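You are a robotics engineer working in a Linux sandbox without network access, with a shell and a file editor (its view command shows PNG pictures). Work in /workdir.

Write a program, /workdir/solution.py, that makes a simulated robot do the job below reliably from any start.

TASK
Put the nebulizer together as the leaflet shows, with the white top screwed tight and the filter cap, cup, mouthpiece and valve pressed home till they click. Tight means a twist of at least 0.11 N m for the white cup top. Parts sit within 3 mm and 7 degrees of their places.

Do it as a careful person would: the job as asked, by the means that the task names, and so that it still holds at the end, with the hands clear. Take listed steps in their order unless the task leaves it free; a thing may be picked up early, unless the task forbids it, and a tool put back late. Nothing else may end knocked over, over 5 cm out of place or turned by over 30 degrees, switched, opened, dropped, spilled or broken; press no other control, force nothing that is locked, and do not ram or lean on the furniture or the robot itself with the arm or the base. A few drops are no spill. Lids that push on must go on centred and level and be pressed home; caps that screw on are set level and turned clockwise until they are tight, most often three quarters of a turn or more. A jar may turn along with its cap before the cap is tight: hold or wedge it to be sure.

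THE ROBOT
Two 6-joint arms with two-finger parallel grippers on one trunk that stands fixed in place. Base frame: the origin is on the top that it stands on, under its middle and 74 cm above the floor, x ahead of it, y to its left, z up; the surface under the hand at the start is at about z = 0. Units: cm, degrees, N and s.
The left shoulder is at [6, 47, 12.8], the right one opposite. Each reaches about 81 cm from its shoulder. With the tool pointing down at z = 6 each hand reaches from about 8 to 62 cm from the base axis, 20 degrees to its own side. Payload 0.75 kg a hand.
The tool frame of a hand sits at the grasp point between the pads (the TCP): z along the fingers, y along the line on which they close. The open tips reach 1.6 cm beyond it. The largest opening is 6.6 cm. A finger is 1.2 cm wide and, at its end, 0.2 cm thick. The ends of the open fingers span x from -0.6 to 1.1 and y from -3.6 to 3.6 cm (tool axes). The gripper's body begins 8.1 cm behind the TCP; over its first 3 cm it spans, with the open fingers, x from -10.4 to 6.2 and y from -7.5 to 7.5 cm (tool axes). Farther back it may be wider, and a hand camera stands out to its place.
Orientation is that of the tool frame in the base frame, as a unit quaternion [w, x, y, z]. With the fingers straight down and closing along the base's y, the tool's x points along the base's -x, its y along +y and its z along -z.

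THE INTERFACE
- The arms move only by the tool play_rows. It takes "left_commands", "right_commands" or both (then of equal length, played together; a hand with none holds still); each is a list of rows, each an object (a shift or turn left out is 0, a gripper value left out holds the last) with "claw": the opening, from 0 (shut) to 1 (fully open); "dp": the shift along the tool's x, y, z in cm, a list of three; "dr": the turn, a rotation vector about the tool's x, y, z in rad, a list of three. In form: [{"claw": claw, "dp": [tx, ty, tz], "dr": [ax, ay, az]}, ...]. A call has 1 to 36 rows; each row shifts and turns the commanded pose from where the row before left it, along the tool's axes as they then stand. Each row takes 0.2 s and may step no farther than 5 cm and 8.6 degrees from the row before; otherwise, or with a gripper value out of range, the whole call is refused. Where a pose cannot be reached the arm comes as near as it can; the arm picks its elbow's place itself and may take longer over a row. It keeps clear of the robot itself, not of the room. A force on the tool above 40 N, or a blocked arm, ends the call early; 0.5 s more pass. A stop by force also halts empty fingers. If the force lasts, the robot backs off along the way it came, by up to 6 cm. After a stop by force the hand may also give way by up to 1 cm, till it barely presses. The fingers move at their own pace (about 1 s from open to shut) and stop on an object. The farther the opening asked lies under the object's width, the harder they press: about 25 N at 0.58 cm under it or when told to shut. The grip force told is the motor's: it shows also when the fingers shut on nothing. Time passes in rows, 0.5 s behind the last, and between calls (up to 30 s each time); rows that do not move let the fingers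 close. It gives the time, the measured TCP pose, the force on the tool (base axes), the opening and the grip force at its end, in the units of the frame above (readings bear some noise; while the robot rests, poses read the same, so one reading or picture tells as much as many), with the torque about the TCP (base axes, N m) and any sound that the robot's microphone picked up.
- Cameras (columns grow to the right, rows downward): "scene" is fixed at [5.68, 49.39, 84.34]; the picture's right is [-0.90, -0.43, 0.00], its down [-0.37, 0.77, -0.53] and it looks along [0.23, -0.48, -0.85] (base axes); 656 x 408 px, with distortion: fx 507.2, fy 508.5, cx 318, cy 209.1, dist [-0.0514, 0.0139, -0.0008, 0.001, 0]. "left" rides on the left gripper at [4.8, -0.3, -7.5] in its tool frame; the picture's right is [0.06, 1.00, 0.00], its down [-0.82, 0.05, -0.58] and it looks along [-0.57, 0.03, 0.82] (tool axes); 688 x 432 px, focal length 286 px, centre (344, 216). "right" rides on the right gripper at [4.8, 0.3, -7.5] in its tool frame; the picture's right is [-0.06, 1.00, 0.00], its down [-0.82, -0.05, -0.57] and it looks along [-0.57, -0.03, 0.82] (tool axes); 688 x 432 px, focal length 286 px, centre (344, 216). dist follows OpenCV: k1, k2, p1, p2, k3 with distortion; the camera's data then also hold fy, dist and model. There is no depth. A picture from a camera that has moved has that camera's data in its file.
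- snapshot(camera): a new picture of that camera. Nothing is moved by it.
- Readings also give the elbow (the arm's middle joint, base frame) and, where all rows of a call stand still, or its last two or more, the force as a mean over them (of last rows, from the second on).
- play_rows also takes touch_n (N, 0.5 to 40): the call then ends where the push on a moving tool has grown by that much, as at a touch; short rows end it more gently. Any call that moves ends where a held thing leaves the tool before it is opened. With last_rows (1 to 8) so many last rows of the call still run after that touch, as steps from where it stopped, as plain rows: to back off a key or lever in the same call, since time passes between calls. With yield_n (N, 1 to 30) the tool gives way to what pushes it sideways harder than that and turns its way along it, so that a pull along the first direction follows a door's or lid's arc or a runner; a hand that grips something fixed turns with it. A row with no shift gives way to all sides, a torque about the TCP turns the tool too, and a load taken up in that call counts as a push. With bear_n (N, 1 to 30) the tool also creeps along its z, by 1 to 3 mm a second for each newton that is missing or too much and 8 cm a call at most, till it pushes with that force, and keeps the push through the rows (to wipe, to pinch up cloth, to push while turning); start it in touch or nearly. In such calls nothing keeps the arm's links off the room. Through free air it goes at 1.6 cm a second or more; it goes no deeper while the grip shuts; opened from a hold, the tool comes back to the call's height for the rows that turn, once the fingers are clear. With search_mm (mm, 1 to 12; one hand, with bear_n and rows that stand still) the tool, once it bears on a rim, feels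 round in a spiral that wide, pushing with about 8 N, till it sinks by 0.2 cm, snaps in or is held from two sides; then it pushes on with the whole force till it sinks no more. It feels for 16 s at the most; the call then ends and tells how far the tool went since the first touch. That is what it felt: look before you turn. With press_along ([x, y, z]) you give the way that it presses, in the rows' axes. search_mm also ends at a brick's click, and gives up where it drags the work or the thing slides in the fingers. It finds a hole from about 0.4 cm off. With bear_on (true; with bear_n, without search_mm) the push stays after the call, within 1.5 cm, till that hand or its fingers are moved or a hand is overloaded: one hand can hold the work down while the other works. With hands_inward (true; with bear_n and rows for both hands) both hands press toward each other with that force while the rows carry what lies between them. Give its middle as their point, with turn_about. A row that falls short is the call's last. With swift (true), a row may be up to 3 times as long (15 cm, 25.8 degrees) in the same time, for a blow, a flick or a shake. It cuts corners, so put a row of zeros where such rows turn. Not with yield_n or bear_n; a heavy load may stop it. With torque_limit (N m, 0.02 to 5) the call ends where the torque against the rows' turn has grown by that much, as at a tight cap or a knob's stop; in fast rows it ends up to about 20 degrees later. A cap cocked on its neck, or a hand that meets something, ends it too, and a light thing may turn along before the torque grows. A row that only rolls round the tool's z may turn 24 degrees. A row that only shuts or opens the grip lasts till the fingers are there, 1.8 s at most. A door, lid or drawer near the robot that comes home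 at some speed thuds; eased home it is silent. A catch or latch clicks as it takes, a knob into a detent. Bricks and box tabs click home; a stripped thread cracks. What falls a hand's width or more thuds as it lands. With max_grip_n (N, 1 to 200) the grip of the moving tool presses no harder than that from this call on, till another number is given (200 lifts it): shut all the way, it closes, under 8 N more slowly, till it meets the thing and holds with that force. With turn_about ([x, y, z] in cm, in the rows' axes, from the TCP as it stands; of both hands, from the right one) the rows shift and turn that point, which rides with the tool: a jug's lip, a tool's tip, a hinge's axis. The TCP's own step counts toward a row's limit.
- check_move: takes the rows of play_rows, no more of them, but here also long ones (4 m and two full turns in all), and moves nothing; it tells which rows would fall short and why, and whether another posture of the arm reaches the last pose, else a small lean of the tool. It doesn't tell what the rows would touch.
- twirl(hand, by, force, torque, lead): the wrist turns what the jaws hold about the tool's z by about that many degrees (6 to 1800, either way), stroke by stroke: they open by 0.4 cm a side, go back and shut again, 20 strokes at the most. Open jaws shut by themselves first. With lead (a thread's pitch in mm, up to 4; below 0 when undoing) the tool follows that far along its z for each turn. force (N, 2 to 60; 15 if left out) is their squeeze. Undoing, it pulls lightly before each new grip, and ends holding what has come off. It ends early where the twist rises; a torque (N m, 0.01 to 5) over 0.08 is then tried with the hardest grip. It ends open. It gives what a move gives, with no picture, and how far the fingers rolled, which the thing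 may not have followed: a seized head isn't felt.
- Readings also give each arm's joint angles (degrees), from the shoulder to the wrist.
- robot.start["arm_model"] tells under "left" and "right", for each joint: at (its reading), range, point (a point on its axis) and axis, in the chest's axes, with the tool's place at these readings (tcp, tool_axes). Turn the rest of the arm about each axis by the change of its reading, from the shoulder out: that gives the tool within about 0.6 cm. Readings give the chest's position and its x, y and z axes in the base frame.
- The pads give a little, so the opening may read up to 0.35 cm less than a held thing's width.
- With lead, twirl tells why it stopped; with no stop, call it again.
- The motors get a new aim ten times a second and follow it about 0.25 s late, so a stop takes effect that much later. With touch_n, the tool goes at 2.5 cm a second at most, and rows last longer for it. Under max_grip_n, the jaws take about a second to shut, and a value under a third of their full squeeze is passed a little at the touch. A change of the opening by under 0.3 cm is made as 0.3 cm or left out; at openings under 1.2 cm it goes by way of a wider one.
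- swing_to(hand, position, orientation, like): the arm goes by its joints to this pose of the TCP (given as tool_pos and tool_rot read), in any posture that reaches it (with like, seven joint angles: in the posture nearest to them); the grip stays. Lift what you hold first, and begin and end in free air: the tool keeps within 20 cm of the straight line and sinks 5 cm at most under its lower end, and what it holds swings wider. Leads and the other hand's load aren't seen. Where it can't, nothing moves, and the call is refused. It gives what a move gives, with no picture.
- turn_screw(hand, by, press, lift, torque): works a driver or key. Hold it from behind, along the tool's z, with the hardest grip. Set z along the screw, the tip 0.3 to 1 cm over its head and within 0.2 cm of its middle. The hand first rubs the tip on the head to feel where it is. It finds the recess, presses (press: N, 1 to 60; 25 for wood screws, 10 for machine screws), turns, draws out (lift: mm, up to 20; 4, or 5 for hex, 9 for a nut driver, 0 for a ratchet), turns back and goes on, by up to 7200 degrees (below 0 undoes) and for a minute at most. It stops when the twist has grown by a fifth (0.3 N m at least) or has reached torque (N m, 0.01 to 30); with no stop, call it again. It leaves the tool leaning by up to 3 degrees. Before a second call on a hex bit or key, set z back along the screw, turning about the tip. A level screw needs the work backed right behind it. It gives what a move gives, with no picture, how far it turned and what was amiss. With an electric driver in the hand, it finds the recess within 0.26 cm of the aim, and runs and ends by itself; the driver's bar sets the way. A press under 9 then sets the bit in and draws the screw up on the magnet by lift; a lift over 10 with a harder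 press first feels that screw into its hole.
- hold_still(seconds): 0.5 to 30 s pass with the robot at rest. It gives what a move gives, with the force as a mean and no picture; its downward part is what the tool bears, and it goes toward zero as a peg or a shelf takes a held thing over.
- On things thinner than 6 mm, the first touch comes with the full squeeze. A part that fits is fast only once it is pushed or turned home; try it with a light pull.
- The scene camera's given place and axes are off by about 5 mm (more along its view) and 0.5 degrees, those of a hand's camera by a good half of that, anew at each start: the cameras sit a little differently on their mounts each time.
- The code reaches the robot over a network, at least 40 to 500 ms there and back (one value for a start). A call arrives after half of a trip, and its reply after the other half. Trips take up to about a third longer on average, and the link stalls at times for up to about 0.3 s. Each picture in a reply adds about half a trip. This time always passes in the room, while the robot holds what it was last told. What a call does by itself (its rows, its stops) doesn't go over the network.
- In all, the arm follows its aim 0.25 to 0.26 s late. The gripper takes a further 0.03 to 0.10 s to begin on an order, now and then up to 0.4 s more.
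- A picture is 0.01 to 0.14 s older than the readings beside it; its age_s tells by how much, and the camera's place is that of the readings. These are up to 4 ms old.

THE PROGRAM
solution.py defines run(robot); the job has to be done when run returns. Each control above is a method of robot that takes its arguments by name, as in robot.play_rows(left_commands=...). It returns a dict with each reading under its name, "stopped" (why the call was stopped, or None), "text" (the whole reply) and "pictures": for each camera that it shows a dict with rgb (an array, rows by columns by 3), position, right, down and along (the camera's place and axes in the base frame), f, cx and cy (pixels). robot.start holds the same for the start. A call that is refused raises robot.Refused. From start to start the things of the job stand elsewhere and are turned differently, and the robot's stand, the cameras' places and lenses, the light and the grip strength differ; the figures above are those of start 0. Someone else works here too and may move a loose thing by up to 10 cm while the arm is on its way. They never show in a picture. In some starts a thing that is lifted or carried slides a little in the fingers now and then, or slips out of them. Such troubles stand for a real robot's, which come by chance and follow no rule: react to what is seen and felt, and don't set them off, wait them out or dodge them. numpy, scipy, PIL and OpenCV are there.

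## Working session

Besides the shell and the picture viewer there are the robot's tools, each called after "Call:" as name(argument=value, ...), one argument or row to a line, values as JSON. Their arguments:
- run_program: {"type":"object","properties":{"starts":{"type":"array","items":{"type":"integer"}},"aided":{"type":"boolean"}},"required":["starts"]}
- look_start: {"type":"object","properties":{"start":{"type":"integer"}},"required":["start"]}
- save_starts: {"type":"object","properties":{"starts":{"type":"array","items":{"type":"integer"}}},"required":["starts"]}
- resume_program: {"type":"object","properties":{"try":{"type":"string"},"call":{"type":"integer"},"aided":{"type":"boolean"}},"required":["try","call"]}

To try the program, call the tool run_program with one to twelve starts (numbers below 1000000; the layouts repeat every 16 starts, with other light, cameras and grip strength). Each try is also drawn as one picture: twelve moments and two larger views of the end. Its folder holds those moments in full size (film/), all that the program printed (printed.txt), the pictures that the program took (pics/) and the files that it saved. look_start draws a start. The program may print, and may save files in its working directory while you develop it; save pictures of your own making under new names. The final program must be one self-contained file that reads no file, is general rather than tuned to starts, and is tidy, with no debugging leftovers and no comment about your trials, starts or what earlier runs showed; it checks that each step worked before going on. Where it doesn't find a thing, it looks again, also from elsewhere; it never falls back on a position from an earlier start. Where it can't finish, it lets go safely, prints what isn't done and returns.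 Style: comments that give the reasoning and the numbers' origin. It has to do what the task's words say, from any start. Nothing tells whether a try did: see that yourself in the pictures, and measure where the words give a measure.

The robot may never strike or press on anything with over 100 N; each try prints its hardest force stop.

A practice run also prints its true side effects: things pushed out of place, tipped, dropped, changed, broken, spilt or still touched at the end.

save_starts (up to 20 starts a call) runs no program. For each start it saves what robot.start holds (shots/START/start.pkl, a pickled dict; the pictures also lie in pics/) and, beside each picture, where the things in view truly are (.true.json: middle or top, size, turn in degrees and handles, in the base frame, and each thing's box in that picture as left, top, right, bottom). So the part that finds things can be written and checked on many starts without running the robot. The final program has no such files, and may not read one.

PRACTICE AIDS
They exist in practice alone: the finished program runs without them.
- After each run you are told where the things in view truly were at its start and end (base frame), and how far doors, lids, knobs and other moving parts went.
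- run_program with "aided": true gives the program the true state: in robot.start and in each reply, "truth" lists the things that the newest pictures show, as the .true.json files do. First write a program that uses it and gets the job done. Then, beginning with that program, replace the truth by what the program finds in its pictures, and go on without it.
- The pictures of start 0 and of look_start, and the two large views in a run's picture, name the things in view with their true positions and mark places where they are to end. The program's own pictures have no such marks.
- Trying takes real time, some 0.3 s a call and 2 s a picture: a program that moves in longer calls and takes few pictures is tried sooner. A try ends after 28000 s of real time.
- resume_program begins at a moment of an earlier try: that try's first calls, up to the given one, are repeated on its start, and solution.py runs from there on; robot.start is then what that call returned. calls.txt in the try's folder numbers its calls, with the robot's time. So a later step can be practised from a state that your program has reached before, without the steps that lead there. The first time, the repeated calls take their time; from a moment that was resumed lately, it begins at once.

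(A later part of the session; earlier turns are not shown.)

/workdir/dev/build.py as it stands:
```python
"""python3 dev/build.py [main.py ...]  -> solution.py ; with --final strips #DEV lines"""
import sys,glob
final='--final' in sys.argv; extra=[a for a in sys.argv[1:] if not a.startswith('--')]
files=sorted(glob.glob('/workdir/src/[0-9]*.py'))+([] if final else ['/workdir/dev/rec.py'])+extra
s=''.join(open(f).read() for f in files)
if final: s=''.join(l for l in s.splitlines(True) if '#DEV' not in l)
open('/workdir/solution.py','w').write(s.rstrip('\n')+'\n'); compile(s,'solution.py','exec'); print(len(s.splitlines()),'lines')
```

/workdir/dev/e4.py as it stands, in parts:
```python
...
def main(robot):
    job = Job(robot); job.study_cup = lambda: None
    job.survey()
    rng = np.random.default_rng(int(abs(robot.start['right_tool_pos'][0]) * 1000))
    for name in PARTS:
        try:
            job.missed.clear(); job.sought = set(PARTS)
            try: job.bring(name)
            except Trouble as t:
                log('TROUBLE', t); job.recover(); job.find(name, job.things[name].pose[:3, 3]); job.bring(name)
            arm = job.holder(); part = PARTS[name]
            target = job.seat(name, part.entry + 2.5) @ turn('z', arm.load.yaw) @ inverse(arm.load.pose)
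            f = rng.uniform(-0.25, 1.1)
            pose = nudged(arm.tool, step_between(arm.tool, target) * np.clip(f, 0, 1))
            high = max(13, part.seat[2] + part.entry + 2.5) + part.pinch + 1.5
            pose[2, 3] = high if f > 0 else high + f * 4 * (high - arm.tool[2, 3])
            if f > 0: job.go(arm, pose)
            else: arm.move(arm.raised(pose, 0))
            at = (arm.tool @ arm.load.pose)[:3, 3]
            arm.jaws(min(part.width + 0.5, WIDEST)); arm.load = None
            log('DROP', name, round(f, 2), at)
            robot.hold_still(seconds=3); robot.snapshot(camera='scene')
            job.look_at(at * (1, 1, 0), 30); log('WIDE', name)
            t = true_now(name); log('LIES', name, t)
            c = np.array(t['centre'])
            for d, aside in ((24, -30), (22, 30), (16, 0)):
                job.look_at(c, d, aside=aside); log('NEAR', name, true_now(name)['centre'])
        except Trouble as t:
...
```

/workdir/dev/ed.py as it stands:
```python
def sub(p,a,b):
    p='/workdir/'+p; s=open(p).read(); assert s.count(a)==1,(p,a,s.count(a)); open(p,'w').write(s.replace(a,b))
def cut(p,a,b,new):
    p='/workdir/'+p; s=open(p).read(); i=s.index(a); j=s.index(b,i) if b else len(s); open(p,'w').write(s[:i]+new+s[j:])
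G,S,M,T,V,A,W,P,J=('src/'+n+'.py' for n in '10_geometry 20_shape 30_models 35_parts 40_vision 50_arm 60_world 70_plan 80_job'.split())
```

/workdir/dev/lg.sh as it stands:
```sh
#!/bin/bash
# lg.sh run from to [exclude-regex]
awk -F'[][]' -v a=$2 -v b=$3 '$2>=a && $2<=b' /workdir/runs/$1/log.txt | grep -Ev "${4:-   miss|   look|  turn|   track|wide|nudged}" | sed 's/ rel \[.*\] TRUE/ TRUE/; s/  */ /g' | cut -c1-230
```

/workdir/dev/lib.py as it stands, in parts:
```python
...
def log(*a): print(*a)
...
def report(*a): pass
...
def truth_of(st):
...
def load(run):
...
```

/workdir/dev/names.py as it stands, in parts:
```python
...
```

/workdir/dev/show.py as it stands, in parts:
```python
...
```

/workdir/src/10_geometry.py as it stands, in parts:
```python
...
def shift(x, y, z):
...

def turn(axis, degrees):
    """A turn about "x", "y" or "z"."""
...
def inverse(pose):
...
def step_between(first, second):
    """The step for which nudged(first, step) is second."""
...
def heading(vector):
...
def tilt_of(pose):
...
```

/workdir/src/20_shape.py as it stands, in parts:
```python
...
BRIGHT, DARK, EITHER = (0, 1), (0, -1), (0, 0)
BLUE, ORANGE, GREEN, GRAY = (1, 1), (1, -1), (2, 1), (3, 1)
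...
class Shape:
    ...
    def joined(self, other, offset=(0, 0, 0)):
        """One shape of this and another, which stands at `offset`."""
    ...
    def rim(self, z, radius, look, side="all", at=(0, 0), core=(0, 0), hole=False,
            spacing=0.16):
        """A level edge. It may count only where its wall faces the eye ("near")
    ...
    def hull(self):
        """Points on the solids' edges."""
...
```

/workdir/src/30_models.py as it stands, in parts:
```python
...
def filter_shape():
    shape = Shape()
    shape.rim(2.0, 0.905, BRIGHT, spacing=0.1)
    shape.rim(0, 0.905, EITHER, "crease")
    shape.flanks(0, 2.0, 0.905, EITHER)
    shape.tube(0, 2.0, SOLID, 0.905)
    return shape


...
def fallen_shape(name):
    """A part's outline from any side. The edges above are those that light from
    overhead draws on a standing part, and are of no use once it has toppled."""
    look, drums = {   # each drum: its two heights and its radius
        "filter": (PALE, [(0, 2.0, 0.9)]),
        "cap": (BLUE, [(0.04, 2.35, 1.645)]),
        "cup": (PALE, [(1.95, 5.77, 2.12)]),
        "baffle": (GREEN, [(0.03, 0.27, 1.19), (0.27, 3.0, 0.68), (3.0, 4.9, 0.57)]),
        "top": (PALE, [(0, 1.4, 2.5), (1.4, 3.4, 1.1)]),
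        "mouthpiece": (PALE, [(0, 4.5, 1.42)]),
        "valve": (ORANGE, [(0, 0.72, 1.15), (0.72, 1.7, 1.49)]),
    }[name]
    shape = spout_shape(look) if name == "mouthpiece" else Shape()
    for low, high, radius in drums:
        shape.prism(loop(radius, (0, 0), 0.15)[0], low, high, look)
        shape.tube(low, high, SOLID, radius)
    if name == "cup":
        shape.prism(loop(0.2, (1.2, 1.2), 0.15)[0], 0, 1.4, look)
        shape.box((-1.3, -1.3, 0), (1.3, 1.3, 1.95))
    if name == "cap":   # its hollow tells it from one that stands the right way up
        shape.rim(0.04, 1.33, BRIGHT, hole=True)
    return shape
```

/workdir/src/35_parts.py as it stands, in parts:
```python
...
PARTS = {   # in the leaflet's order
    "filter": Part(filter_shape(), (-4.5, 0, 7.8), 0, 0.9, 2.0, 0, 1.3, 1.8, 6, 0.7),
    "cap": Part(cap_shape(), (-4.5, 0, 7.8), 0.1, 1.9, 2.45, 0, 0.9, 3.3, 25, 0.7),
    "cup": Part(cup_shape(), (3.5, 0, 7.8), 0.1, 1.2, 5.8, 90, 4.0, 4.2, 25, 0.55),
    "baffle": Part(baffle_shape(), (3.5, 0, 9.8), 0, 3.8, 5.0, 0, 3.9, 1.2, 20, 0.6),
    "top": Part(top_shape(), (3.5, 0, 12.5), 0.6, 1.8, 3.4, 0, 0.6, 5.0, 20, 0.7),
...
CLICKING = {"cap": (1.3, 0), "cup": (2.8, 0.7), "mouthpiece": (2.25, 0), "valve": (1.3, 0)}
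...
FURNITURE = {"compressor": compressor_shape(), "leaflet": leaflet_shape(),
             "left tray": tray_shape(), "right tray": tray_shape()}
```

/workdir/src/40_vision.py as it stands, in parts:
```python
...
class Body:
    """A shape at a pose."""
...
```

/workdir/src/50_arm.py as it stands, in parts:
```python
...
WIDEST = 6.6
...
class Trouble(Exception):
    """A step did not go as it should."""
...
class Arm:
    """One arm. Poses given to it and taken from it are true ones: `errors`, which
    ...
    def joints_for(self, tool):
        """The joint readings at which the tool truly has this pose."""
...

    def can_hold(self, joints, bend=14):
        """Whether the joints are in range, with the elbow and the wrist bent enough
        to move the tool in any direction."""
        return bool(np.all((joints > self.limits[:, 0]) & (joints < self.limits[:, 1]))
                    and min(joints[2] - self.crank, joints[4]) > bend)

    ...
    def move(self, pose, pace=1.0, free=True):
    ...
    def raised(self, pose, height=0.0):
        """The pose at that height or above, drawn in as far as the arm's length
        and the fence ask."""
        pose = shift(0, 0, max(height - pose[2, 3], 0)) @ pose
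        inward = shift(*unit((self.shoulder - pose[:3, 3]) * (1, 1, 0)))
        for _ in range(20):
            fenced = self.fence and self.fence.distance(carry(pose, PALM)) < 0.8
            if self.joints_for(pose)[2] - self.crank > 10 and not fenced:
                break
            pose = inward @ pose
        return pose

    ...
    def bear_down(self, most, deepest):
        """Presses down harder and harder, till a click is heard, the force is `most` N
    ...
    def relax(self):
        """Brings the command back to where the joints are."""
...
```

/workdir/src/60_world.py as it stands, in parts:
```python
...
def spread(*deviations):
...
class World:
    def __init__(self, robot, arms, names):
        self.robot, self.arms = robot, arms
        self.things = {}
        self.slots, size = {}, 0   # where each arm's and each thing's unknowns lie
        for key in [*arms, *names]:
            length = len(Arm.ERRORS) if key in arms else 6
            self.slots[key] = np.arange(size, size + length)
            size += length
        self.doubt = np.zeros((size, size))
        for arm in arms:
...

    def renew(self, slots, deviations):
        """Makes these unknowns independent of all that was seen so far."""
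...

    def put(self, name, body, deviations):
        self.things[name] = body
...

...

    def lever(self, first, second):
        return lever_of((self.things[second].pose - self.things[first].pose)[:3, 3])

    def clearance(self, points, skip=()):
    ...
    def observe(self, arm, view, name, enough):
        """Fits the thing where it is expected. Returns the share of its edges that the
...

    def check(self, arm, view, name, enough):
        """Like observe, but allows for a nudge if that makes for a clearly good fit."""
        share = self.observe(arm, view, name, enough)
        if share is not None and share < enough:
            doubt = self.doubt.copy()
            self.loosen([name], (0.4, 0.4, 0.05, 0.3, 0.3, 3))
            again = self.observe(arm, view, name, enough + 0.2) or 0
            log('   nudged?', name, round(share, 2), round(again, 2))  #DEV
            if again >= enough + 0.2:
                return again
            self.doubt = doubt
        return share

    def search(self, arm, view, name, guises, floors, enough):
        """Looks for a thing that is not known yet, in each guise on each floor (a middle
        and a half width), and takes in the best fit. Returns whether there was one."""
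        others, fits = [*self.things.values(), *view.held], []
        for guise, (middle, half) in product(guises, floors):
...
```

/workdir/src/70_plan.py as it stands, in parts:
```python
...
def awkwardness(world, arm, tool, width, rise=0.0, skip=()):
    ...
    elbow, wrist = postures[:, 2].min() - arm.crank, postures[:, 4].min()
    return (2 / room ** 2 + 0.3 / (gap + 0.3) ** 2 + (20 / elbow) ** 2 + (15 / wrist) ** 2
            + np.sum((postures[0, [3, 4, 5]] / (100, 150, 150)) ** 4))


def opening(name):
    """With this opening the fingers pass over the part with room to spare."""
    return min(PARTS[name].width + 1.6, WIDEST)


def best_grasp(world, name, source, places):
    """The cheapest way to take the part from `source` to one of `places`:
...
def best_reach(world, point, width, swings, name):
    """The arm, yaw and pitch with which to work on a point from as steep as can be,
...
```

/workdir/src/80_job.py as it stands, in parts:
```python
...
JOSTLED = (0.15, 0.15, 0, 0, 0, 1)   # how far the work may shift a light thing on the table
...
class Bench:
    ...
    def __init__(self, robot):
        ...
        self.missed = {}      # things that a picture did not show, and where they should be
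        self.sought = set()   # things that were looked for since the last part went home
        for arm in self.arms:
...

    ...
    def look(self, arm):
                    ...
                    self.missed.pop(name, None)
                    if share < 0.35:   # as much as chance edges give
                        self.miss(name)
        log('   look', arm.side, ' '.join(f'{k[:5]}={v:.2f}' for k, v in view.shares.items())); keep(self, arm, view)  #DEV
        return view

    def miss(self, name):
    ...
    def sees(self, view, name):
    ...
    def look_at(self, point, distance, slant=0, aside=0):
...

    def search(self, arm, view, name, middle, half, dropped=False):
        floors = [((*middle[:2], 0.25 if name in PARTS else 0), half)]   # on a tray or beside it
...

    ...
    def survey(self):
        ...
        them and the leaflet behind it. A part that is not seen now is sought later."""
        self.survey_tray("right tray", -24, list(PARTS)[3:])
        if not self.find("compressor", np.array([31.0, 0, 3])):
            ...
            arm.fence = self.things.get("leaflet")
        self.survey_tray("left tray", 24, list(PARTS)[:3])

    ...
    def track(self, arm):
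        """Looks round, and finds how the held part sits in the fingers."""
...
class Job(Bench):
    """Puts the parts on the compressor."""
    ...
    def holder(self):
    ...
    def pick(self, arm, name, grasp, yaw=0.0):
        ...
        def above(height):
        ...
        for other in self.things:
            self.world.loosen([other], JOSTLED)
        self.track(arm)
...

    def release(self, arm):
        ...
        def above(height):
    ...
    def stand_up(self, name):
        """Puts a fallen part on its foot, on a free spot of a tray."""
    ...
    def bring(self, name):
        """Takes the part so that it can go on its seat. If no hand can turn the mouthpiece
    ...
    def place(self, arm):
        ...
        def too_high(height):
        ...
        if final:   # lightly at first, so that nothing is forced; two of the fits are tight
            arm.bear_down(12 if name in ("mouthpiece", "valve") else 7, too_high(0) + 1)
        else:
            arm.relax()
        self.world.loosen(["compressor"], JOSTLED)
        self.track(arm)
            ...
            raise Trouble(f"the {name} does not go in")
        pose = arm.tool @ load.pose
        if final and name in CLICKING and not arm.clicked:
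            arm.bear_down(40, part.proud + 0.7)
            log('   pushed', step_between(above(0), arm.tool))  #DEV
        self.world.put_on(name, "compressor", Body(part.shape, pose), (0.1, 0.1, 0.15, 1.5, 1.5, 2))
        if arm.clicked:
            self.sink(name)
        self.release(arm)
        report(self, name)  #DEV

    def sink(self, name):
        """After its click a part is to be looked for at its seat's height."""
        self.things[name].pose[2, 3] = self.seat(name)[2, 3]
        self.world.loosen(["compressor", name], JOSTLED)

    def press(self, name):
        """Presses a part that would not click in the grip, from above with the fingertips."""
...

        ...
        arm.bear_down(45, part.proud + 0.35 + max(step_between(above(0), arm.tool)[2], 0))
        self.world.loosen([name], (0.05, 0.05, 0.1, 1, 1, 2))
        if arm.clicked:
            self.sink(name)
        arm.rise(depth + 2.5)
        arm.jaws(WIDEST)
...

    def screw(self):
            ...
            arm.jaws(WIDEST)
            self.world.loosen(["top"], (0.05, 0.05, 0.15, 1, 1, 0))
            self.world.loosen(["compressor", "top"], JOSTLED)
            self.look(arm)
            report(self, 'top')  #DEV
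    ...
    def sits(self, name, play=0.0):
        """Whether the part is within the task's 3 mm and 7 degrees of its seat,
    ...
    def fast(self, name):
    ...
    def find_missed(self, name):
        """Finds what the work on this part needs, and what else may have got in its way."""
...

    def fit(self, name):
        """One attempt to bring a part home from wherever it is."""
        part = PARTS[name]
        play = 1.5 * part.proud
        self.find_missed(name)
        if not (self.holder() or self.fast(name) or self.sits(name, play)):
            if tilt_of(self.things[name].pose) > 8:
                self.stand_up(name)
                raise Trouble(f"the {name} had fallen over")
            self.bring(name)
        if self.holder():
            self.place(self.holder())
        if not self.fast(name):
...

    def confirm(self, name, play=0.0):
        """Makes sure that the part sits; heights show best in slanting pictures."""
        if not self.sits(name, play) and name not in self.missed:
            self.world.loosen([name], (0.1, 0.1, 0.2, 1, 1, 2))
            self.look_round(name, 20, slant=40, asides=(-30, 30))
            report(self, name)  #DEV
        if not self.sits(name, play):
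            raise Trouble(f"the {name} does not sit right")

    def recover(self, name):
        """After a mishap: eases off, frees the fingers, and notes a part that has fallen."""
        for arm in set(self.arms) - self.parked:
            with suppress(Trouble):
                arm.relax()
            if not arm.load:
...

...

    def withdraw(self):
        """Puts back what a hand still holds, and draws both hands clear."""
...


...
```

```bash
cd /workdir/dev && ./lg.sh 013_start0 40 80 'XXX' | cut -c1-150; python3 show.py 013_start0 58 60 65 79 -b -z:filter
```

```text
[40] look left compr=0.82 right=0.92 top=0.99
[40] track 1.0 [ 0.02 0. -0.01 -0.07 0.44 0.01] w 1.4 3.5
[40] miss [ 0. -0.12 -0.36 0.8 0.51 -0.14]
[42] look left compr=0.80 right=0.91 top=0.95
[42] track 1.0 [ 0. -0. -0. 0.02 0.03 -0.01] w 1.4 3.8
[42] miss [ 0.12 -0.08 -0.11 -0.07 -0.2 0.02]
[44] look left compr=0.81 right=0.88 top=0.97
[44] track 1.0 [ 0. -0. -0. 0.01 0.03 -0. ] w 1.4 3.5
[44] miss [ 0.05 0.09 -0. 0.17 -0.07 0.03]
[46] look left compr=0.83 right=0.89 top=0.97
[46] track 0.95 [-0. -0. 0. 0.03 -0.06 -0.01] w 1.4 4.4
[46] miss [-0.08 -0.02 0. -0.37 0.18 -0.33]
[49] lined [-0.01 -0.13 0.15 -0.46 0.08 -0.04]
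[50] in 0.45 [-0.01 -0.09 0.1 -0.37 0.03 -0.09] [0.6, -3.1, 4.3]
[51] in 0.0 [ 0.09 -0.05 0.2 -0.27 -0.27 0.05] [1.5, -1.4, 4.7]
[51] push [0. 0. 0.] 1.7 None 1.4
[52] push [-0.01 0.03 -0.29] 2.3 [2.67, -4.92, 8.42] 1.42
[53] push [-0.03 0.03 -0.38] 4.8 [-0.07, 1.27, 7.29] 1.42
[54] push [-0.03 0.04 -0.39] 8.2 [2.33, -2.67, 12.13] 1.42
[56] look left compr=0.81 right=0.98 top=0.97
[56] track 1.0 [-0.04 -0. -0.06 0.03 0.21 -0. ] w 1.42 4.1
[56] rest [ 0.08 -0.07 -0.13 0.1 0.02 0.04]
[58] nudged? compressor 0.32 0.92
[58] nudged? filter 0.25 0.4
[58] look left compr=0.92 right=0.91 filte=0.25 top=0.97 mouth=0.77
[60] nudged? filter 0.52 0.6
[60] look left compr=0.87 right=0.90 filte=0.52 top=0.96 mouth=0.81
[60] EST filter [26.06 7.78 7.67] yaw -34.4 tilt 0.1 TRUE [26.3, 7.2, 8.8] yaw -94.0 tilt 0 z [7.8, 9.8]
[60] off filter [ 0.21 0.61 -0.13] 0.1 -22.7
[63] nudged? filter 0.64 0.62
[63] look left compr=0.89 right=0.97 filte=0.64 baffl=1.00 top=0.98 mouth=0.82 valve=0.88
[65] nudged? filter 0.64 0.64
[65] look left compr=0.93 left =1.00 right=0.90 filte=0.64 cap=1.00 top=0.97 mouth=0.88
[65] EST filter [26.06 7.79 7.67] yaw -34.4 tilt 0.1 TRUE [26.3, 7.2, 8.8] yaw -94.0 tilt 0 z [7.8, 9.8]
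[65] off filter [ 0.21 0.6 -0.14] 0.1 -22.6
[65] TROUBLE the filter does not sit right
[67] == fit filter 7
[67] off filter [ 0.21 0.6 -0.14] 0.1 -22.6
[67] EST filter [26.06 7.79 7.67] yaw -34.4 tilt 0.0 TRUE [26.3, 7.2, 8.8] yaw -94.0 tilt 0 z [7.8, 9.8]
[67] plan 1.36 left 0
[70] nudged? filter 0.52 0.82
[70] look left compr=0.93 right=0.78 filte=0.52 top=0.96
[70] TROUBLE the filter is not as it was seen
[72] == fit filter 6
[72] -- find filter [26.06 7.79 7.67]
[75] look left compr=0.86 right=0.97 baffl=1.00 top=0.95 mouth=0.87 valve=1.00
[75] search filter [61, 60, 60] (array([25.82, 7.32, 7.81]), 0)
[77] look left compr=0.96 right=0.98 filte=0.83 baffl=0.98 top=0.98 mouth=0.90 valve=1.00
[79] look left compr=0.94 left =1.00 right=1.00 filte=1.00 cap=1.00 top=0.97
[79] EST filter [25.82 7.3 7.79] yaw 0.0 tilt 0.6 TRUE [26.3, 7.2, 8.8] yaw -94.0 tilt 0 z [7.8, 9.8]
[79] off filter [ 0.06 0.07 -0.02] 0.6 11.8
[79] off filter [ 0.06 0.07 -0.02] 0.6 11.8
[79] off filter [ 0.06 0.07 -0.02] 0.6 11.8
[79] off filter [ 0.06 0.07 -0.02] 0.6 11.8
[79] off filter [ 0.06 0.07 -0.02] 0.6 11.8
[79] == fit cap 8
[79] off cap [ 1.47 22.41 -7.4 ] 0.1 11.8
[79] EST cap [31.75 28.88 0.41] yaw -0.0 tilt 0.0 TRUE [32.2, 28.8, 1.6] yaw -66.0 tilt 0 z [0.4, 2.9]
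[79] plan 0.75 left 0
```

View /tmp/a.png

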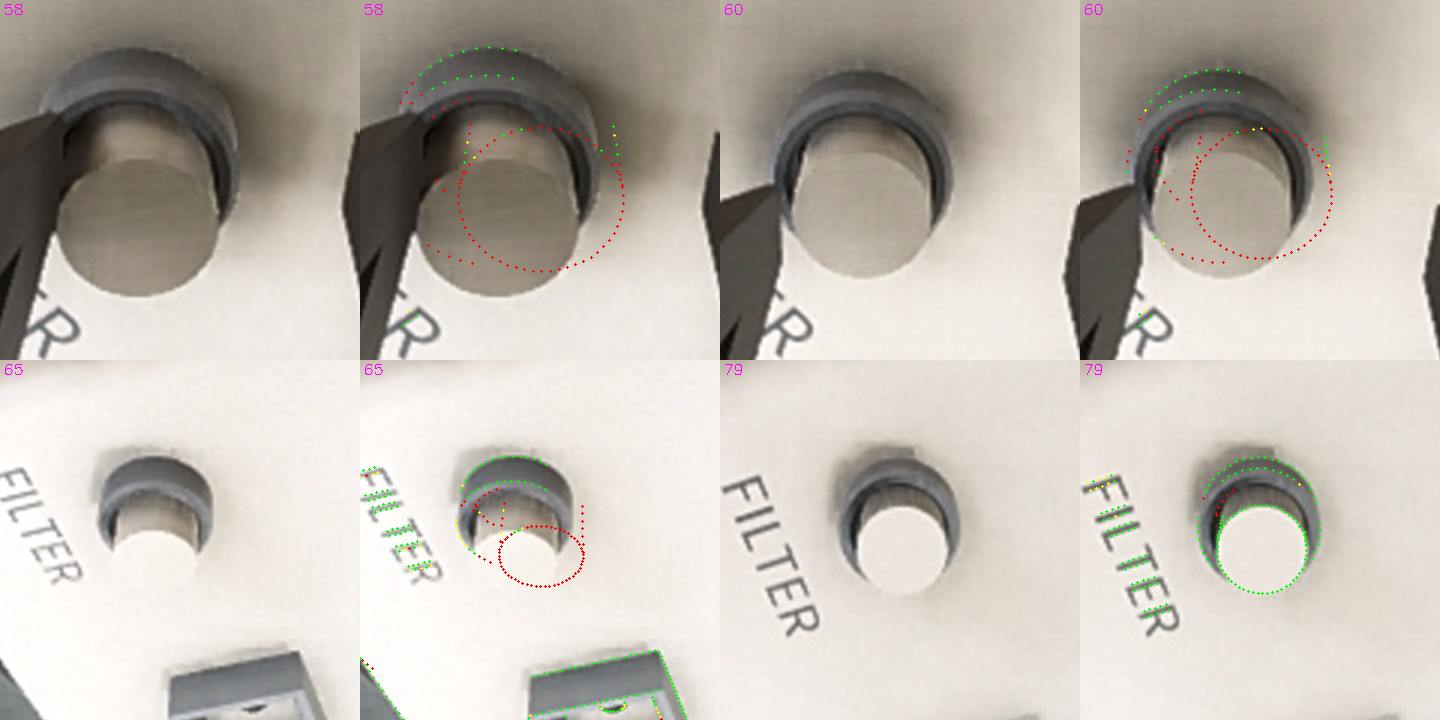

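```bash
cd /workdir && rm -rf /tmp/src_v5 && cp -r src /tmp/src_v5 && cd dev && cat > /tmp/ed1.py <<'E'
import sys; sys.path.insert(0,'/workdir/dev')
from ed import *
# riders
sub(W,'''        self.things = {}
        self.slots''','''        self.things = {}
        self.bases = {}   # for a thing that stands on another, that other
        self.slots''')
cut(W,'    def put(self, name','    def lever(self','''    def put(self, name, body, deviations, base=None):
        """Enters a thing. If it stands on another, it shares the doubt about that one."""
        self.things[name], self.bases[name] = body, base
        self.renew(self.slots[name], deviations)
        if base:
            link = np.eye(len(self.doubt))
            link[np.ix_(self.slots[name], self.slots[base])] = self.lever(base, name)
            self.doubt = link @ self.doubt @ link.T

    def loosen(self, name, deviations):
        """Allows for the thing having been moved, along with what stands on it."""
        link = np.zeros((len(self.doubt), 6))
        for other in self.things:
            if name in (other, self.bases[other]):
                link[self.slots[other]] = self.lever(name, other)
        self.doubt += link @ spread(*deviations) @ link.T

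''')
cut(W,'    def check(self','    def search(','''    def check(self, arm, view, name, enough):
        """Like observe. But if that makes for a clearly good fit, it allows for the thing
        having been nudged, or for the hand being farther off than the arm's errors say.
        The other things in the picture then tell which it was."""
        share = self.observe(arm, view, name, enough)
        if share is not None and share < enough:
            doubt, rest = self.doubt.copy(), self.slots[arm][Arm.REST]
            self.doubt[rest, rest] += np.square([0.3, 0.3, 0.15, 0.3, 0.3, 0.5])
            self.loosen(name, (0.3, 0.3, 0.05, 0.3, 0.3, 3))
            again = self.observe(arm, view, name, enough + 0.2) or 0
            log('   nudged?', name, round(share, 2), round(again, 2))  #DEV
            if again >= enough + 0.2:
                return again
            self.doubt = doubt
        return share

''')
sub(A,'''    def can_hold(self, joints, bend=14):
        """Whether the joints are in range, with the elbow and the wrist bent enough
        to move the tool in any direction."""''','''    def can_hold(self, joints, bend=25):
        """Whether the joints are in range, with the elbow and the wrist bent enough to move
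        the tool in any direction. Near full stretch the readings also err irregularly."""''')
sub(A,'self.joints_for(pose)[2] - self.crank > 10 and','self.joints_for(pose)[2] - self.crank > 20 and')
sub(P,'''    return min(PARTS[name].width + 1.6, WIDEST)''','''    return min(PARTS[name].width + 1.6, 1.85 * PARTS[name].width, WIDEST)''')
sub(P,'(20 / elbow) ** 2','(25 / elbow) ** 3')
sub(M,'''    shape.rim(2.0, 0.905, BRIGHT, spacing=0.1)
''','''    shape.rim(2.0, 0.905, BRIGHT, "near", spacing=0.1)
    shape.rim(2.0, 0.905, EITHER, "far", spacing=0.1)
''')
sub(M,'''        shape.rim(0.04, 1.33, BRIGHT, hole=True)
''','''        shape.rim(0.04, 1.33, BRIGHT, hole=True)
    if name == "valve":
        shape.rim(1.85, 0.82, BLUE)
''')
sub(J,'self.world.loosen([other], JOSTLED)','self.world.loosen(other, JOSTLED)')
sub(J,'else 7, too_high(0) + 1)','else 7, too_high(0) + 2 * part.proud)')
sub(J,'self.world.loosen(["compressor"], JOSTLED)','self.world.loosen("compressor", JOSTLED)')
cut(J,'        pose = arm.tool @ load.pose\n        if final and name in CLICKING','    def press(self','''        if final and name in CLICKING and not arm.clicked:
            arm.bear_down(40, part.proud + 0.7)
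            log('   pushed', step_between(above(0), arm.tool))  #DEV
        self.expect(name, arm.tool @ load.pose, 0 if arm.clicked else part.proud + rest)
        self.release(arm)
        report(self, name)  #DEV

    def expect(self, name, pose, height):
        """Has the next pictures look for the part on its seat, turned like `pose`."""
        seat = self.seat(name, height)
        body = Body(PARTS[name].shape, seat @ turn("z", heading((inverse(seat) @ pose)[:, 0])))
        self.world.loosen("compressor", JOSTLED)
        self.world.put(name, body, (0.08, 0.08, 0.2, 1.5, 1.5, 2), base="compressor")

''')
sub(J,'''        self.world.loosen([name], (0.05, 0.05, 0.1, 1, 1, 2))
        if arm.clicked:
            self.sink(name)
''','''        self.expect(name, self.things[name].pose, 0 if arm.clicked else part.proud)
''')
sub(J,'''            self.world.loosen(["top"], (0.05, 0.05, 0.15, 1, 1, 0))
            self.world.loosen(["compressor", "top"], JOSTLED)
''','''            self.world.loosen("top", (0.05, 0.05, 0.15, 1, 1, 0))
            self.world.loosen("compressor", JOSTLED)
''')
sub(J,'self.world.loosen([name], (0.1, 0.1, 0.2, 1, 1, 2))','self.world.loosen(name, (0.1, 0.1, 0.2, 1, 1, 2))')
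E
python3 /tmp/ed1.py; cat p2.py | head -50
```

```text
from lib import *
class Fake:
    def __init__(s,start): s.start=start
rb=Fake(pickle.load(open(f'shots/5/start.pkl','rb'))); A=[Arm(rb,s) for s in ('left','right')]; W=World(rb,A,{**FURNITURE,**{n:p.shape for n,p in PARTS.items()}})
for pt,d,sl in [((30,-24,0),30,0),((22,-24,0),30,0),((38,-24,0),30,0),((31,0,5),30,0),((23,0,5),30,0),((39,0,5),30,0),((40,-9,5),28,0),((30,24,0),24,0),((36,17,0),18,42),((25,35,0),18,42)]:
  for aside in (0,25,-45):
    a,p=best_viewpoint(W,np.array(pt,float),d,sl,aside); print(pt,d,aside,a.side,p[:3,3],'pitch',round(180-tilt_of(p)),a.joints_for(p).round())
c=FURNITURE['compressor']
for n,p in PARTS.items(): c=c.joined(p.shape.on_white(),p.seat)
import time; t=time.time(); v=View(rb.start['pictures']['right'],camera_pose(rb.start['pictures']['right'])); t=time.time(); print(len(v.edges_of(Body(c,shift(35,-5,0)))[0]),time.time()-t)
```

```bash
cd /workdir/dev && ./lg.sh 013_start2 377 490 'XXX' | cut -c1-170
```

```text
[377] look right compr=0.91 left =1.00 right=1.00 top=0.86
[377] off top [ 0. -0.02 -0.09] 0.2 -60.3
[377] off top [ 0. -0.02 -0.09] 0.2 -60.3
[377] == fit mouthpiece 8
[377] off mouthpiece [-30.22 3.62 -13.56] 0.0 167.3
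[379] look right right=1.00 mouth=0.84
[381] look right right=1.00 mouth=0.83 valve=1.00
[381] EST mouthpiece [ 38.96 -34.3 0.4 ] yaw -89.9 tilt 0.1 TRUE [36.0, -34.5, 2.7] yaw -91.0 tilt 0 z [0.4, 4.9]
[381] plan 1.46 right 10
[384] look right right=1.00 mouth=0.79
[385] miss [ 0.08 -0.06 0.13 0.05 -0.29 -0.04]
[386] look right right=1.00 mouth=0.81
[387] miss [-0.07 0.19 0.07 0.25 0.07 0.42]
[388] look right right=1.00 mouth=0.86
[389] miss [ 0.09 -0.03 -0.03 0.03 -0.37 0.1 ]
[390] look right right=1.00 mouth=0.86
[390] EST mouthpiece [ 38.95 -34.3 0.43] yaw -89.9 tilt 0.0 TRUE [36.0, -34.5, 2.7] yaw -91.0 tilt 0 z [0.4, 4.9]
[391] shut 2.7 22.4
[393] look right right=1.00
[393] track 0.83 [-0. 0. -0.04 -0.35 -0.43 0.85] w 2.7 22.7
[396] look right compr=0.87 left =1.00 right=1.00 valve=1.00
[396] wide track 1 0.82 0.82 [-0.05 0.02 -0.08 -0.26 -1.3 0.1 ]
[396] track 0.82 [-0.03 0.01 -0.01 -0.13 -0.63 0.13] w 2.7 22.4
[398] look right compr=0.84 left =1.00 right=1.00 valve=1.00
[398] wide track 1 0.8 0.82 [-0.01 -0. -0.06 0.02 -0.38 0.13]
[398] track 0.8 [ 0.01 -0.01 -0.01 0.09 0.15 0.18] w 2.7 22.7
[400] look right compr=0.95 left =1.00 right=1.00 valve=1.00
[400] track 0.84 [ 0.02 0. -0. -0.05 0.29 -0.05] w 2.7 22.4
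[400] miss [-0.02 0.24 -0.87 -0.81 0.04 0.23]
[402] look right compr=0.95 left =1.00 right=1.00 valve=1.00
[402] wide track 1 0.81 0.81 [-0.01 0.01 -0.06 -0.11 -0.57 -0.05]
[402] track 0.81 [ 0.01 0. 0.01 -0.06 0.18 0.02] w 2.7 22.5
[402] miss [-0.03 0.12 -0.32 -0.21 -0.09 0.3 ]
[404] look right compr=0.94 left =1.00 right=1.00 valve=0.98
[404] wide track 1 0.78 0.78 [-0.01 0. -0.07 0.02 -0.67 -0.04]
[404] track 0.78 [-0. -0. -0.01 0.05 -0.18 -0.01] w 2.7 22.2
[404] miss [ 0.07 0.05 -0.07 0.05 0.42 0.07]
[406] look right compr=0.91 left =1.00 right=1.00 valve=1.00
[406] wide track 1 0.75 0.76 [-0.01 0. -0.07 0.04 -0.57 -0.01]
[406] wide track 6 0.75 0.78 [-0.09 0.02 -0.04 -0.16 -1.61 -0.16]
[406] track 0.75 [ 0. -0. -0. 0.07 -0.01 0.03] w 2.7 22.5
[406] miss [ 0.07 -0.14 -0.08 0.02 0.1 -0.38]
[407] lined [-0.01 -0.02 0.33 0.17 -0.33 -0.11]
[408] in 1.0 [ 0.01 -0.02 0.31 -0.07 -0.19 0.12] [6.8, 11.5, 4.9]
[409] in 0.5 [-0.01 -0.05 0.44 0.39 -0.53 0.07] [9.9, 17.3, 8.4]
[410] in 0.0 [ 0. -0.04 0.55 0.52 -0.41 -0.09] [-3.6, -5.8, 1.0]
[410] push [0. 0. 0.] 3.8 None 2.7
[411] push [ 0.04 -0.04 -0.07] 6.8 [0.33, -1.47, 6.1] 2.7
[412] push [ 0.01 -0.04 -0.25] 8.9 [4.66, 3.58, 9.55] 2.7
[413] push [-0.03 -0.03 -0.37] 11.6 [1.57, -3.61, 7.64] 2.66
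[414] push [-0.09 -0.03 -0.49] 14.3 [2.07, -4.55, 11.38] 2.66
[416] look right compr=0.92 left =1.00 right=1.00
[416] wide track 1 0.72 0.72 [ 0.08 0.04 0. -0.48 1.65 0.44]
[416] wide track 6 0.72 0.78 [ 0.14 0.04 -0. -0.51 2.68 0.59]
[416] track 0.72 [ 0.08 0.04 0. -0.48 1.65 0.44] w 2.66 22.1
[416] rest [-0.08 -0.06 0.09 0.23 -0.38 -1. ]
[416] push [0. 0. 0.] 0.2 None 2.66
[417] push [-0.03 0. -0.01] 3.7 [-4.34, -9.63, -7.37] 2.66
[418] push [-0.02 -0. -0. ] 7.2 [-1.92, -8.18, -2.65] 2.66
[419] push [-0.02 -0.01 -0.01] 10.6 [7.97, 9.01, 11.93] 2.66
[420] push [-0.01 -0.03 -0.03] 14.0 [7.29, 6.81, 14.17] 2.66
[421] push [-0.05 -0.06 -0.06] 17.4 [12.2, 13.15, 19.78] 2.66
[422] push [-0.05 -0.06 -0.06] 20.6 [8.6, 6.08, 17.52] 2.66
[423] push [-0.11 -0.03 -0.1 ] 23.5 [10.63, 8.31, 22.46] 2.66
[424] push [-0.11 -0.03 -0.12] 26.2 [11.6, 9.51, 26.34] 2.66
[425] push [-0.12 -0.06 -0.16] 28.8 [9.16, 3.99, 23.98] 2.66
[426] push [-0.12 -0.05 -0.23] 30.8 [6.73, 0.18, 23.46] 2.66
[427] push [-0.15 -0.03 -0.42] 32.1 [10.9, 5.91, 28.53] 2.66
[428] push [-0.15 -0.03 -0.42] 34.4 [4.28, -4.47, 23.38] 2.66
[429] # play_rows ['heard: snap']
[429] push [-0.13 -0.02 -0.52] 36.0 [8.83, 3.32, 30.29] 2.66
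[430] pushed [-0.14 -0.09 -0.44 1.95 2.38 -1.83]
[432] look right compr=0.89 left =1.00 right=1.00 mouth=0.85
[434] look right compr=0.91 left =1.00 right=1.00 mouth=0.68 valve=0.91
[434] EST mouthpiece [35.64 -4.03 14.01] yaw 99.1 tilt 2.3 TRUE [35.8, -4.1, 16.3] yaw 98.0 tilt 2 z [13.9, 18.6]
[434] off mouthpiece [ 0. -0.02 0.05] 2.2 -3.9
[434] off mouthpiece [ 0. -0.02 0.05] 2.2 -3.9
[434] == fit valve 8
[434] off valve [-27.81 12.03 -17.36] 0.1 -103.0
[434] EST valve [ 30.15 -33.84 0.4 ] yaw -0.0 tilt 0.0 TRUE [28.6, -34.0, 1.3] yaw -91.0 tilt 0 z [0.4, 2.3]
[434] plan 1.1 right 10
[438] look right right=0.94 valve=0.98
[439] miss [-0.04 0.13 0.06 0.42 0.05 0.07]
[440] look right right=0.99 valve=1.00
[441] miss [ 0.03 0.18 0.08 0.29 -0.01 0.11]
[442] look right right=0.97 valve=0.98
[443] miss [-0.03 0.04 0.02 0.26 -0.07 -0.03]
[444] look right right=0.94 valve=0.99
[444] EST valve [ 30.1 -33.91 0.35] yaw -0.0 tilt 0.1 TRUE [28.6, -34.0, 1.3] yaw -91.0 tilt 0 z [0.4, 2.3]
[445] shut 2.85 22.0
[447] look right right=0.98
[447] track 1.0 [ 0.01 -0.01 -0.01 0.01 0.35 0. ] w 2.85 22.3
[449] look right compr=0.69 left =0.99
[449] track 1.0 [ 0. -0. -0.01 -0.01 -0.06 0. ] w 2.85 22.6
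[451] look right compr=0.80 left =0.99
[451] track 0.99 [ 0. -0. 0.01 0.02 0.3 -0. ] w 2.85 22.7
[453] look right compr=0.71 left =0.98
[453] track 1.0 [-0. 0. -0. 0. -0.23 -0. ] w 2.85 22.8
[453] miss [ 0.16 0. -0.32 -0.33 -0.03 -0.06]
[455] look right compr=0.73 left =0.98
[455] track 1.0 [-0. -0. -0. 0.06 -0.11 -0.01] w 2.85 22.6
[455] miss [ 0.04 0.06 -0.13 -0.19 -0.13 -0.17]
[457] look right compr=0.75 left =1.00
[457] track 1.0 [ 0. -0. -0. 0.03 -0.01 -0.01] w 2.85 22.8
[457] miss [ 0. 0.09 -0.01 -0.06 -0.18 0.04]
[459] look right compr=0.73 left =1.00
[459] track 0.97 [-0. 0. 0. -0.05 0.02 0.01] w 2.85 22.7
[459] miss [-0.08 0.08 -0.01 0.04 0.38 0.09]
[460] lined [-0.03 0.02 -0.02 0.04 0.05 0.03]
[461] in 0.0 [-0.01 -0.04 0.27 0.41 -0.12 -0.2 ] [10.6, 18.1, 6.4]
[461] push [0. 0. 0.] 1.9 None 2.85
[462] push [-0.01 -0. -0.02] 5.2 [4.27, 8.12, 1.13] 2.85
[463] push [-0.04 -0.04 -0.13] 8.1 [10.17, 16.35, 9.79] 2.85
[464] push [-0.08 -0.09 -0.14] 11.5 [3.11, 5.87, 2.76] 2.85
[465] push [-0.09 -0.09 -0.2 ] 13.7 [8.07, 13.62, 13.26] 2.85
[467] look right compr=0.83 left =1.00
[467] track 1.0 [-0.01 0. 0.01 -0.02 0.02 0. ] w 2.85 22.4
[467] rest [-0.08 -0.1 0.04 0.16 0.11 -0.29]
[467] push [0. 0. 0.] -0.1 None 2.85
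[468] push [ 0.02 -0.01 0. ] 3.4 [8.58, 13.4, 10.08] 2.85
[469] push [ 0.02 -0.02 0. ] 6.9 [7.62, 11.17, 10.25] 2.85
[470] push [ 0.01 -0.02 0.01] 10.4 [6.42, 7.96, 9.27] 2.85
[471] push [-0.02 -0.08 -0.08] 13.4 [8.91, 12.5, 13.34] 2.85
[472] push [-0.08 -0.12 -0.09] 16.7 [4.08, 4.86, 10.84] 2.85
[473] push [-0.08 -0.12 -0.11] 18.9 [8.64, 13.34, 18.35] 2.85
[474] push [-0.07 -0.09 -0.24] 20.4 [10.15, 14.03, 21.94] 2.85
[475] push [-0.07 -0.09 -0.29] 22.8 [7.7, 10.57, 20.24] 2.85
[476] push [-0.06 -0.11 -0.34] 25.2 [2.19, 2.01, 15.59] 2.85
[477] # play_rows ['heard: snap']
[477] push [-0.08 -0.11 -0.44] 27.2 [-0.03, -1.39, 14.88] 2.85
[478] pushed [-0.16 -0.2 -0.42 0.02 0.39 -0.25]
[480] look right compr=0.79 left =0.99 valve=0.95
[482] look right compr=0.76 left =1.00 valve=1.00
[482] EST valve [35.4 -4.24 17.76] yaw 23.2 tilt 0.4 TRUE [34.3, -4.5, 18.7] yaw -68.0 tilt 0 z [17.8, 19.6]
[482] off valve [-0.07 0.09 0. ] 0.4 -80.3
[482] off valve [-0.07 0.09 0. ] 0.4 -80.3
```

```bash
cd /workdir/dev && cat > /tmp/ed2.py <<'E'
import sys; sys.path.insert(0,'/workdir/dev')
from ed import *
sub(J,'''        self.sought = set()   # things''','''        self.unseen = set()   # parts that were let go, and that no picture has shown since
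        self.sought = set()   # things''')
sub(J,'''                    if share < 0.35:   # as much as chance edges give
                        self.miss(name)
''','''                    if share < 0.35:   # as much as chance edges give
                        self.miss(name)
                    elif self.sees(view, name):
                        self.unseen.discard(name)
''')
sub(J,'''            log('   pushed', step_between(above(0), arm.tool))  #DEV
''','''            log('   pushed', step_between(above(0), arm.tool))  #DEV
        if name == "mouthpiece" and arm.clicked:   # the push may turn the compressor under it
            for _ in range(3):
                self.world.loosen("compressor", JOSTLED)
                self.track(arm)
                log('   twist', step_between(above(0), arm.tool))  #DEV
                if abs(step_between(above(0), arm.tool)[5]) < 2.5:
                    break
                arm.move(above(too_high(0) - 0.2), free=False)
                arm.relax()
''')
sub(J,'''base="compressor")
''','''base="compressor")
        self.unseen.add(name)
''')
cut(J,'    def fit(self, name):','        if self.holder():\n            self.place','''    def fit(self, name):
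        """One attempt to bring a part home from wherever it is."""
        part = PARTS[name]
        play = 1.5 * part.proud
        self.find_missed(name)
        if not (self.holder() or self.fast(name) or self.sits(name, play)):
            if tilt_of(self.things[name].pose) > 8:
                self.stand_up(name)
                return
            self.bring(name)
''')
cut(J,'    def confirm(self','    def recover(self','''    def confirm(self, name, play=0.0):
        """Makes sure that the part sits; heights show best in slanting pictures.
        A click or a rising twist vouches for a part that is hard to make out."""
        for aside in (-30, 30, 0, None):
            if self.sits(name, play) and (self.fast(name) or name not in self.unseen):
                return
            if aside is not None:
                self.world.loosen(name, (0.1, 0.1, 0.2, 1, 1, 2))
                self.look_at(self.things[name].pose[:3, 3], 19, slant=abs(aside) + 5, aside=aside)
                report(self, name)  #DEV
        self.miss(name)
        raise Trouble(f"the {name} does not sit right")

''')
cut(J,'        for name in PARTS:\n            attempts = 8','    def withdraw','''        for name in PARTS:
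            cause = Trouble(f"the {name} could not be stood up")
            for _ in range(10):
                log('== fit', name, _)  #DEV
                try:
                    self.fit(name)
                except Trouble as trouble:
                    print(name, 'TROUBLE', trouble); log('TROUBLE', trouble)  #DEV
                    cause = trouble
                    self.recover(name)
                if name in self.fitted or isinstance(cause, Hopeless):
                    break
            if name not in self.fitted:
                raise cause

''')
E
python3 /tmp/ed2.py; cat e4.py; cat > p3.py <<'E'
"""plan feasibility over all layouts (true poses, typical errors)"""
from lib import *
import time
rng=np.random.default_rng(int(sys.argv[1]) if len(sys.argv)>1 else 0); moved=len(sys.argv)>2
class R: start=pickle.load(open('../shots/5/start.pkl','rb'))
job0=Job(R)
for st in range(16):
    T=truth_of(st); job=copy.deepcopy(job0); W=job.world
    for a in job.arms: a.errors=rng.normal(size=27)*Arm.ERRORS*np.r_[[.5]*3,[1]*3,[.3]*21]
    for n,k in (('compressor','compressor'),('left tray','trayL'),('right tray','trayR')): W.put(n,Body(FURNITURE[n],shift(0,0,-T[k][2,3])@T[k]),[.1]*6)
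    if 'leaflet' in T:
        W.put('leaflet',Body(FURNITURE['leaflet'],shift(0,0,-T['leaflet'][2,3])@T['leaflet']@shift(0,-9.6,0)),[.1]*6)
    for n,p in PARTS.items(): W.put(n,Body(p.shape,T[n]),[.1]*6)
    out=[]
    for n,p in PARTS.items():
        if moved and n!='mouthpiece':
            while 1:
                a=rng.uniform(0,6.3); d=rng.uniform(3,10); P=shift(d*np.cos(a),d*np.sin(a),0)@T[n]
                if W.clearance(Body(p.shape,P).hull(),[n])>0.5: W.things[n].pose=P; break
        seat=job.seat(n,p.proud)
        c,arm,g,pl=best_grasp(W,n,W.things[n].pose,[seat]); tag=''
        if arm is None and n=='mouthpiece':
            half=[seat@turn('z',y) for y in range(45,360,45)]; half=[h for h in half if best_grasp(W,n,h,[seat])[0]<3]
            c,arm,g,pl=best_grasp(W,n,W.things[n].pose,half); tag='*'
        out.append(f'{n[:3]}{tag}:'+(f'{arm.side[0]}{round(180-tilt_of(g))}({c:.1f})' if arm else 'NONE'))
        if n=='top':
            try: a,y,pt=best_reach(W,job.seat('top',.8)[:3,3],WIDEST,[-54,0,54],'top'); out.append(f'scr:{a.side[0]}{pt}')
            except OutOfReach: out.append('scr:NONE')
        del W.things[n]; W.things['compressor'].shape=W.things['compressor'].shape.joined(p.shape,p.seat)
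    print(st,' '.join(out),flush=True)
E
time python3 p3.py 0
```

```text
def true_now(name):
    t = None
    for e in LOG:
        for x in e[2].get('truth') or []:
            if TRUE_NAMES.get(x['name']) == name: t = x
    return t
def main(robot):
    job = Job(robot); job.study_cup = lambda: None
    job.survey()
    rng = np.random.default_rng(int(abs(robot.start['right_tool_pos'][0]) * 1000))
    for name in PARTS:
        try:
            job.missed.clear(); job.sought = set(PARTS)
            try: job.bring(name)
            except Trouble as t:
                log('TROUBLE', t); job.recover(); job.find(name, job.things[name].pose[:3, 3]); job.bring(name)
            arm = job.holder(); part = PARTS[name]
            target = job.seat(name, part.entry + 2.5) @ turn('z', arm.load.yaw) @ inverse(arm.load.pose)
            f = rng.uniform(-0.25, 1.1)
            pose = nudged(arm.tool, step_between(arm.tool, target) * np.clip(f, 0, 1))
            high = max(13, part.seat[2] + part.entry + 2.5) + part.pinch + 1.5
            pose[2, 3] = high if f > 0 else high + f * 4 * (high - arm.tool[2, 3])
            if f > 0: job.go(arm, pose)
            else: arm.move(arm.raised(pose, 0))
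            at = (arm.tool @ arm.load.pose)[:3, 3]
            arm.jaws(min(part.width + 0.5, WIDEST)); arm.load = None
            log('DROP', name, round(f, 2), at)
            robot.hold_still(seconds=3); robot.snapshot(camera='scene')
            job.look_at(at * (1, 1, 0), 30); log('WIDE', name)
            t = true_now(name); log('LIES', name, t)
            c = np.array(t['centre'])
            for d, aside in ((24, -30), (22, 30), (16, 0)):
                job.look_at(c, d, aside=aside); log('NEAR', name, true_now(name)['centre'])
        except Trouble as t:
            log('TROUBLE', t); job.recover()
            arm = job.holder()
            if arm: arm.jaws(WIDEST); arm.load = None
            job.things.pop(name, None)
    for arm in job.arms: job.park(arm)
    robot.snapshot(camera='scene')
0 fil:l0(0.8) cap:l0(0.7) cup:l0(0.5) baf:l20(2.2) top:r20(1.9) scr:l0 mou:r28(2.3) val:r28(2.7)
1 fil:l0(0.9) cap:l0(0.8) cup:l0(0.4) baf:l28(3.4) top:r28(3.4) scr:l0 mou*:r36(3.7) val:r36(4.1)
2 fil:r36(4.3) cap:r20(2.1) cup:l20(1.4) baf:r10(1.2) top:r10(1.0) scr:r0 mou:r10(1.4) val:r10(1.1)
3 fil:l0(0.9) cap:l0(0.7) cup:l10(0.8) baf:r10(1.5) top:r10(1.3) scr:r5 mou:r10(1.3) val:r10(1.6)
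4 fil:l0(1.0) cap:l0(0.9) cup:l0(0.4) baf:r10(1.2) top:r10(1.1) scr:l0 mou:r10(2.0) val:r10(1.2)
5 fil:l10(1.2) cap:l10(1.1) cup:l0(0.5) baf:r10(1.2) top:r0(1.0) scr:l0 mou:r10(1.0) val:r10(1.1)
6 fil:l20(2.1) cap:l20(2.0) cup:l10(0.8) baf:r0(0.9) top:r0(0.9) scr:r0 mou:r0(1.1) val:r0(0.8)
7 fil:l0(0.9) cap:l0(0.8) cup:l0(0.5) baf:r0(1.2) top:r0(1.0) scr:l0 mou:r10(1.7) val:r10(1.1)
8 fil:l10(1.5) cap:l10(1.4) cup:l10(0.7) baf:r20(2.1) top:r20(1.8) scr:l5 mou:r20(2.4) val:r20(1.9)
9 fil:l0(0.8) cap:l0(0.7) cup:l10(0.6) baf:l20(2.3) top:r28(2.8) scr:l5 mou*:r28(3.6) val:r28(3.1)
10 fil:l0(0.9) cap:l0(0.7) cup:l0(0.6) baf:r20(2.3) top:r20(1.9) scr:l0 mou:r20(2.2) val:r28(2.7)
11 fil:l0(0.8) cap:l0(0.7) cup:l0(0.5) baf:r10(1.5) top:r10(1.2) scr:l0 mou:r10(1.4) val:r20(1.8)
12 fil:l10(1.3) cap:l10(1.2) cup:l10(0.9) baf:r20(2.1) top:r20(1.9) scr:l15 mou:r20(2.2) val:r20(1.9)
13 fil:l10(1.4) cap:l10(1.3) cup:l0(0.5) baf:r20(2.0) top:r20(1.7) scr:l0 mou:r20(2.4) val:r20(1.8)
14 fil:l10(1.3) cap:l10(1.2) cup:l0(0.4) baf:l28(3.0) top:r28(3.0) scr:l0 mou:r36(4.3) val:r36(4.1)
15 fil:l20(2.0) cap:l20(1.9) cup:l36(3.6) baf:r0(1.0) top:r0(0.8) scr:r0 mou:r0(0.8) val:r10(1.0)
real	2m5.531s
user	2m4.625s
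sys	0m0.085s
```

```bash
cd /workdir && python3 dev/build.py && python3 dev/names.py | head -20
```

```text
1918 lines
undefined set()
unused {'__getattr__', 'run'}
long [129, 236, 792, 1039, 1213, 1217, 1266, 1304, 1620, 1660, 1667, 1669, 1698, 1886, 1890, 1898, 1905, 1906, 1912]
```

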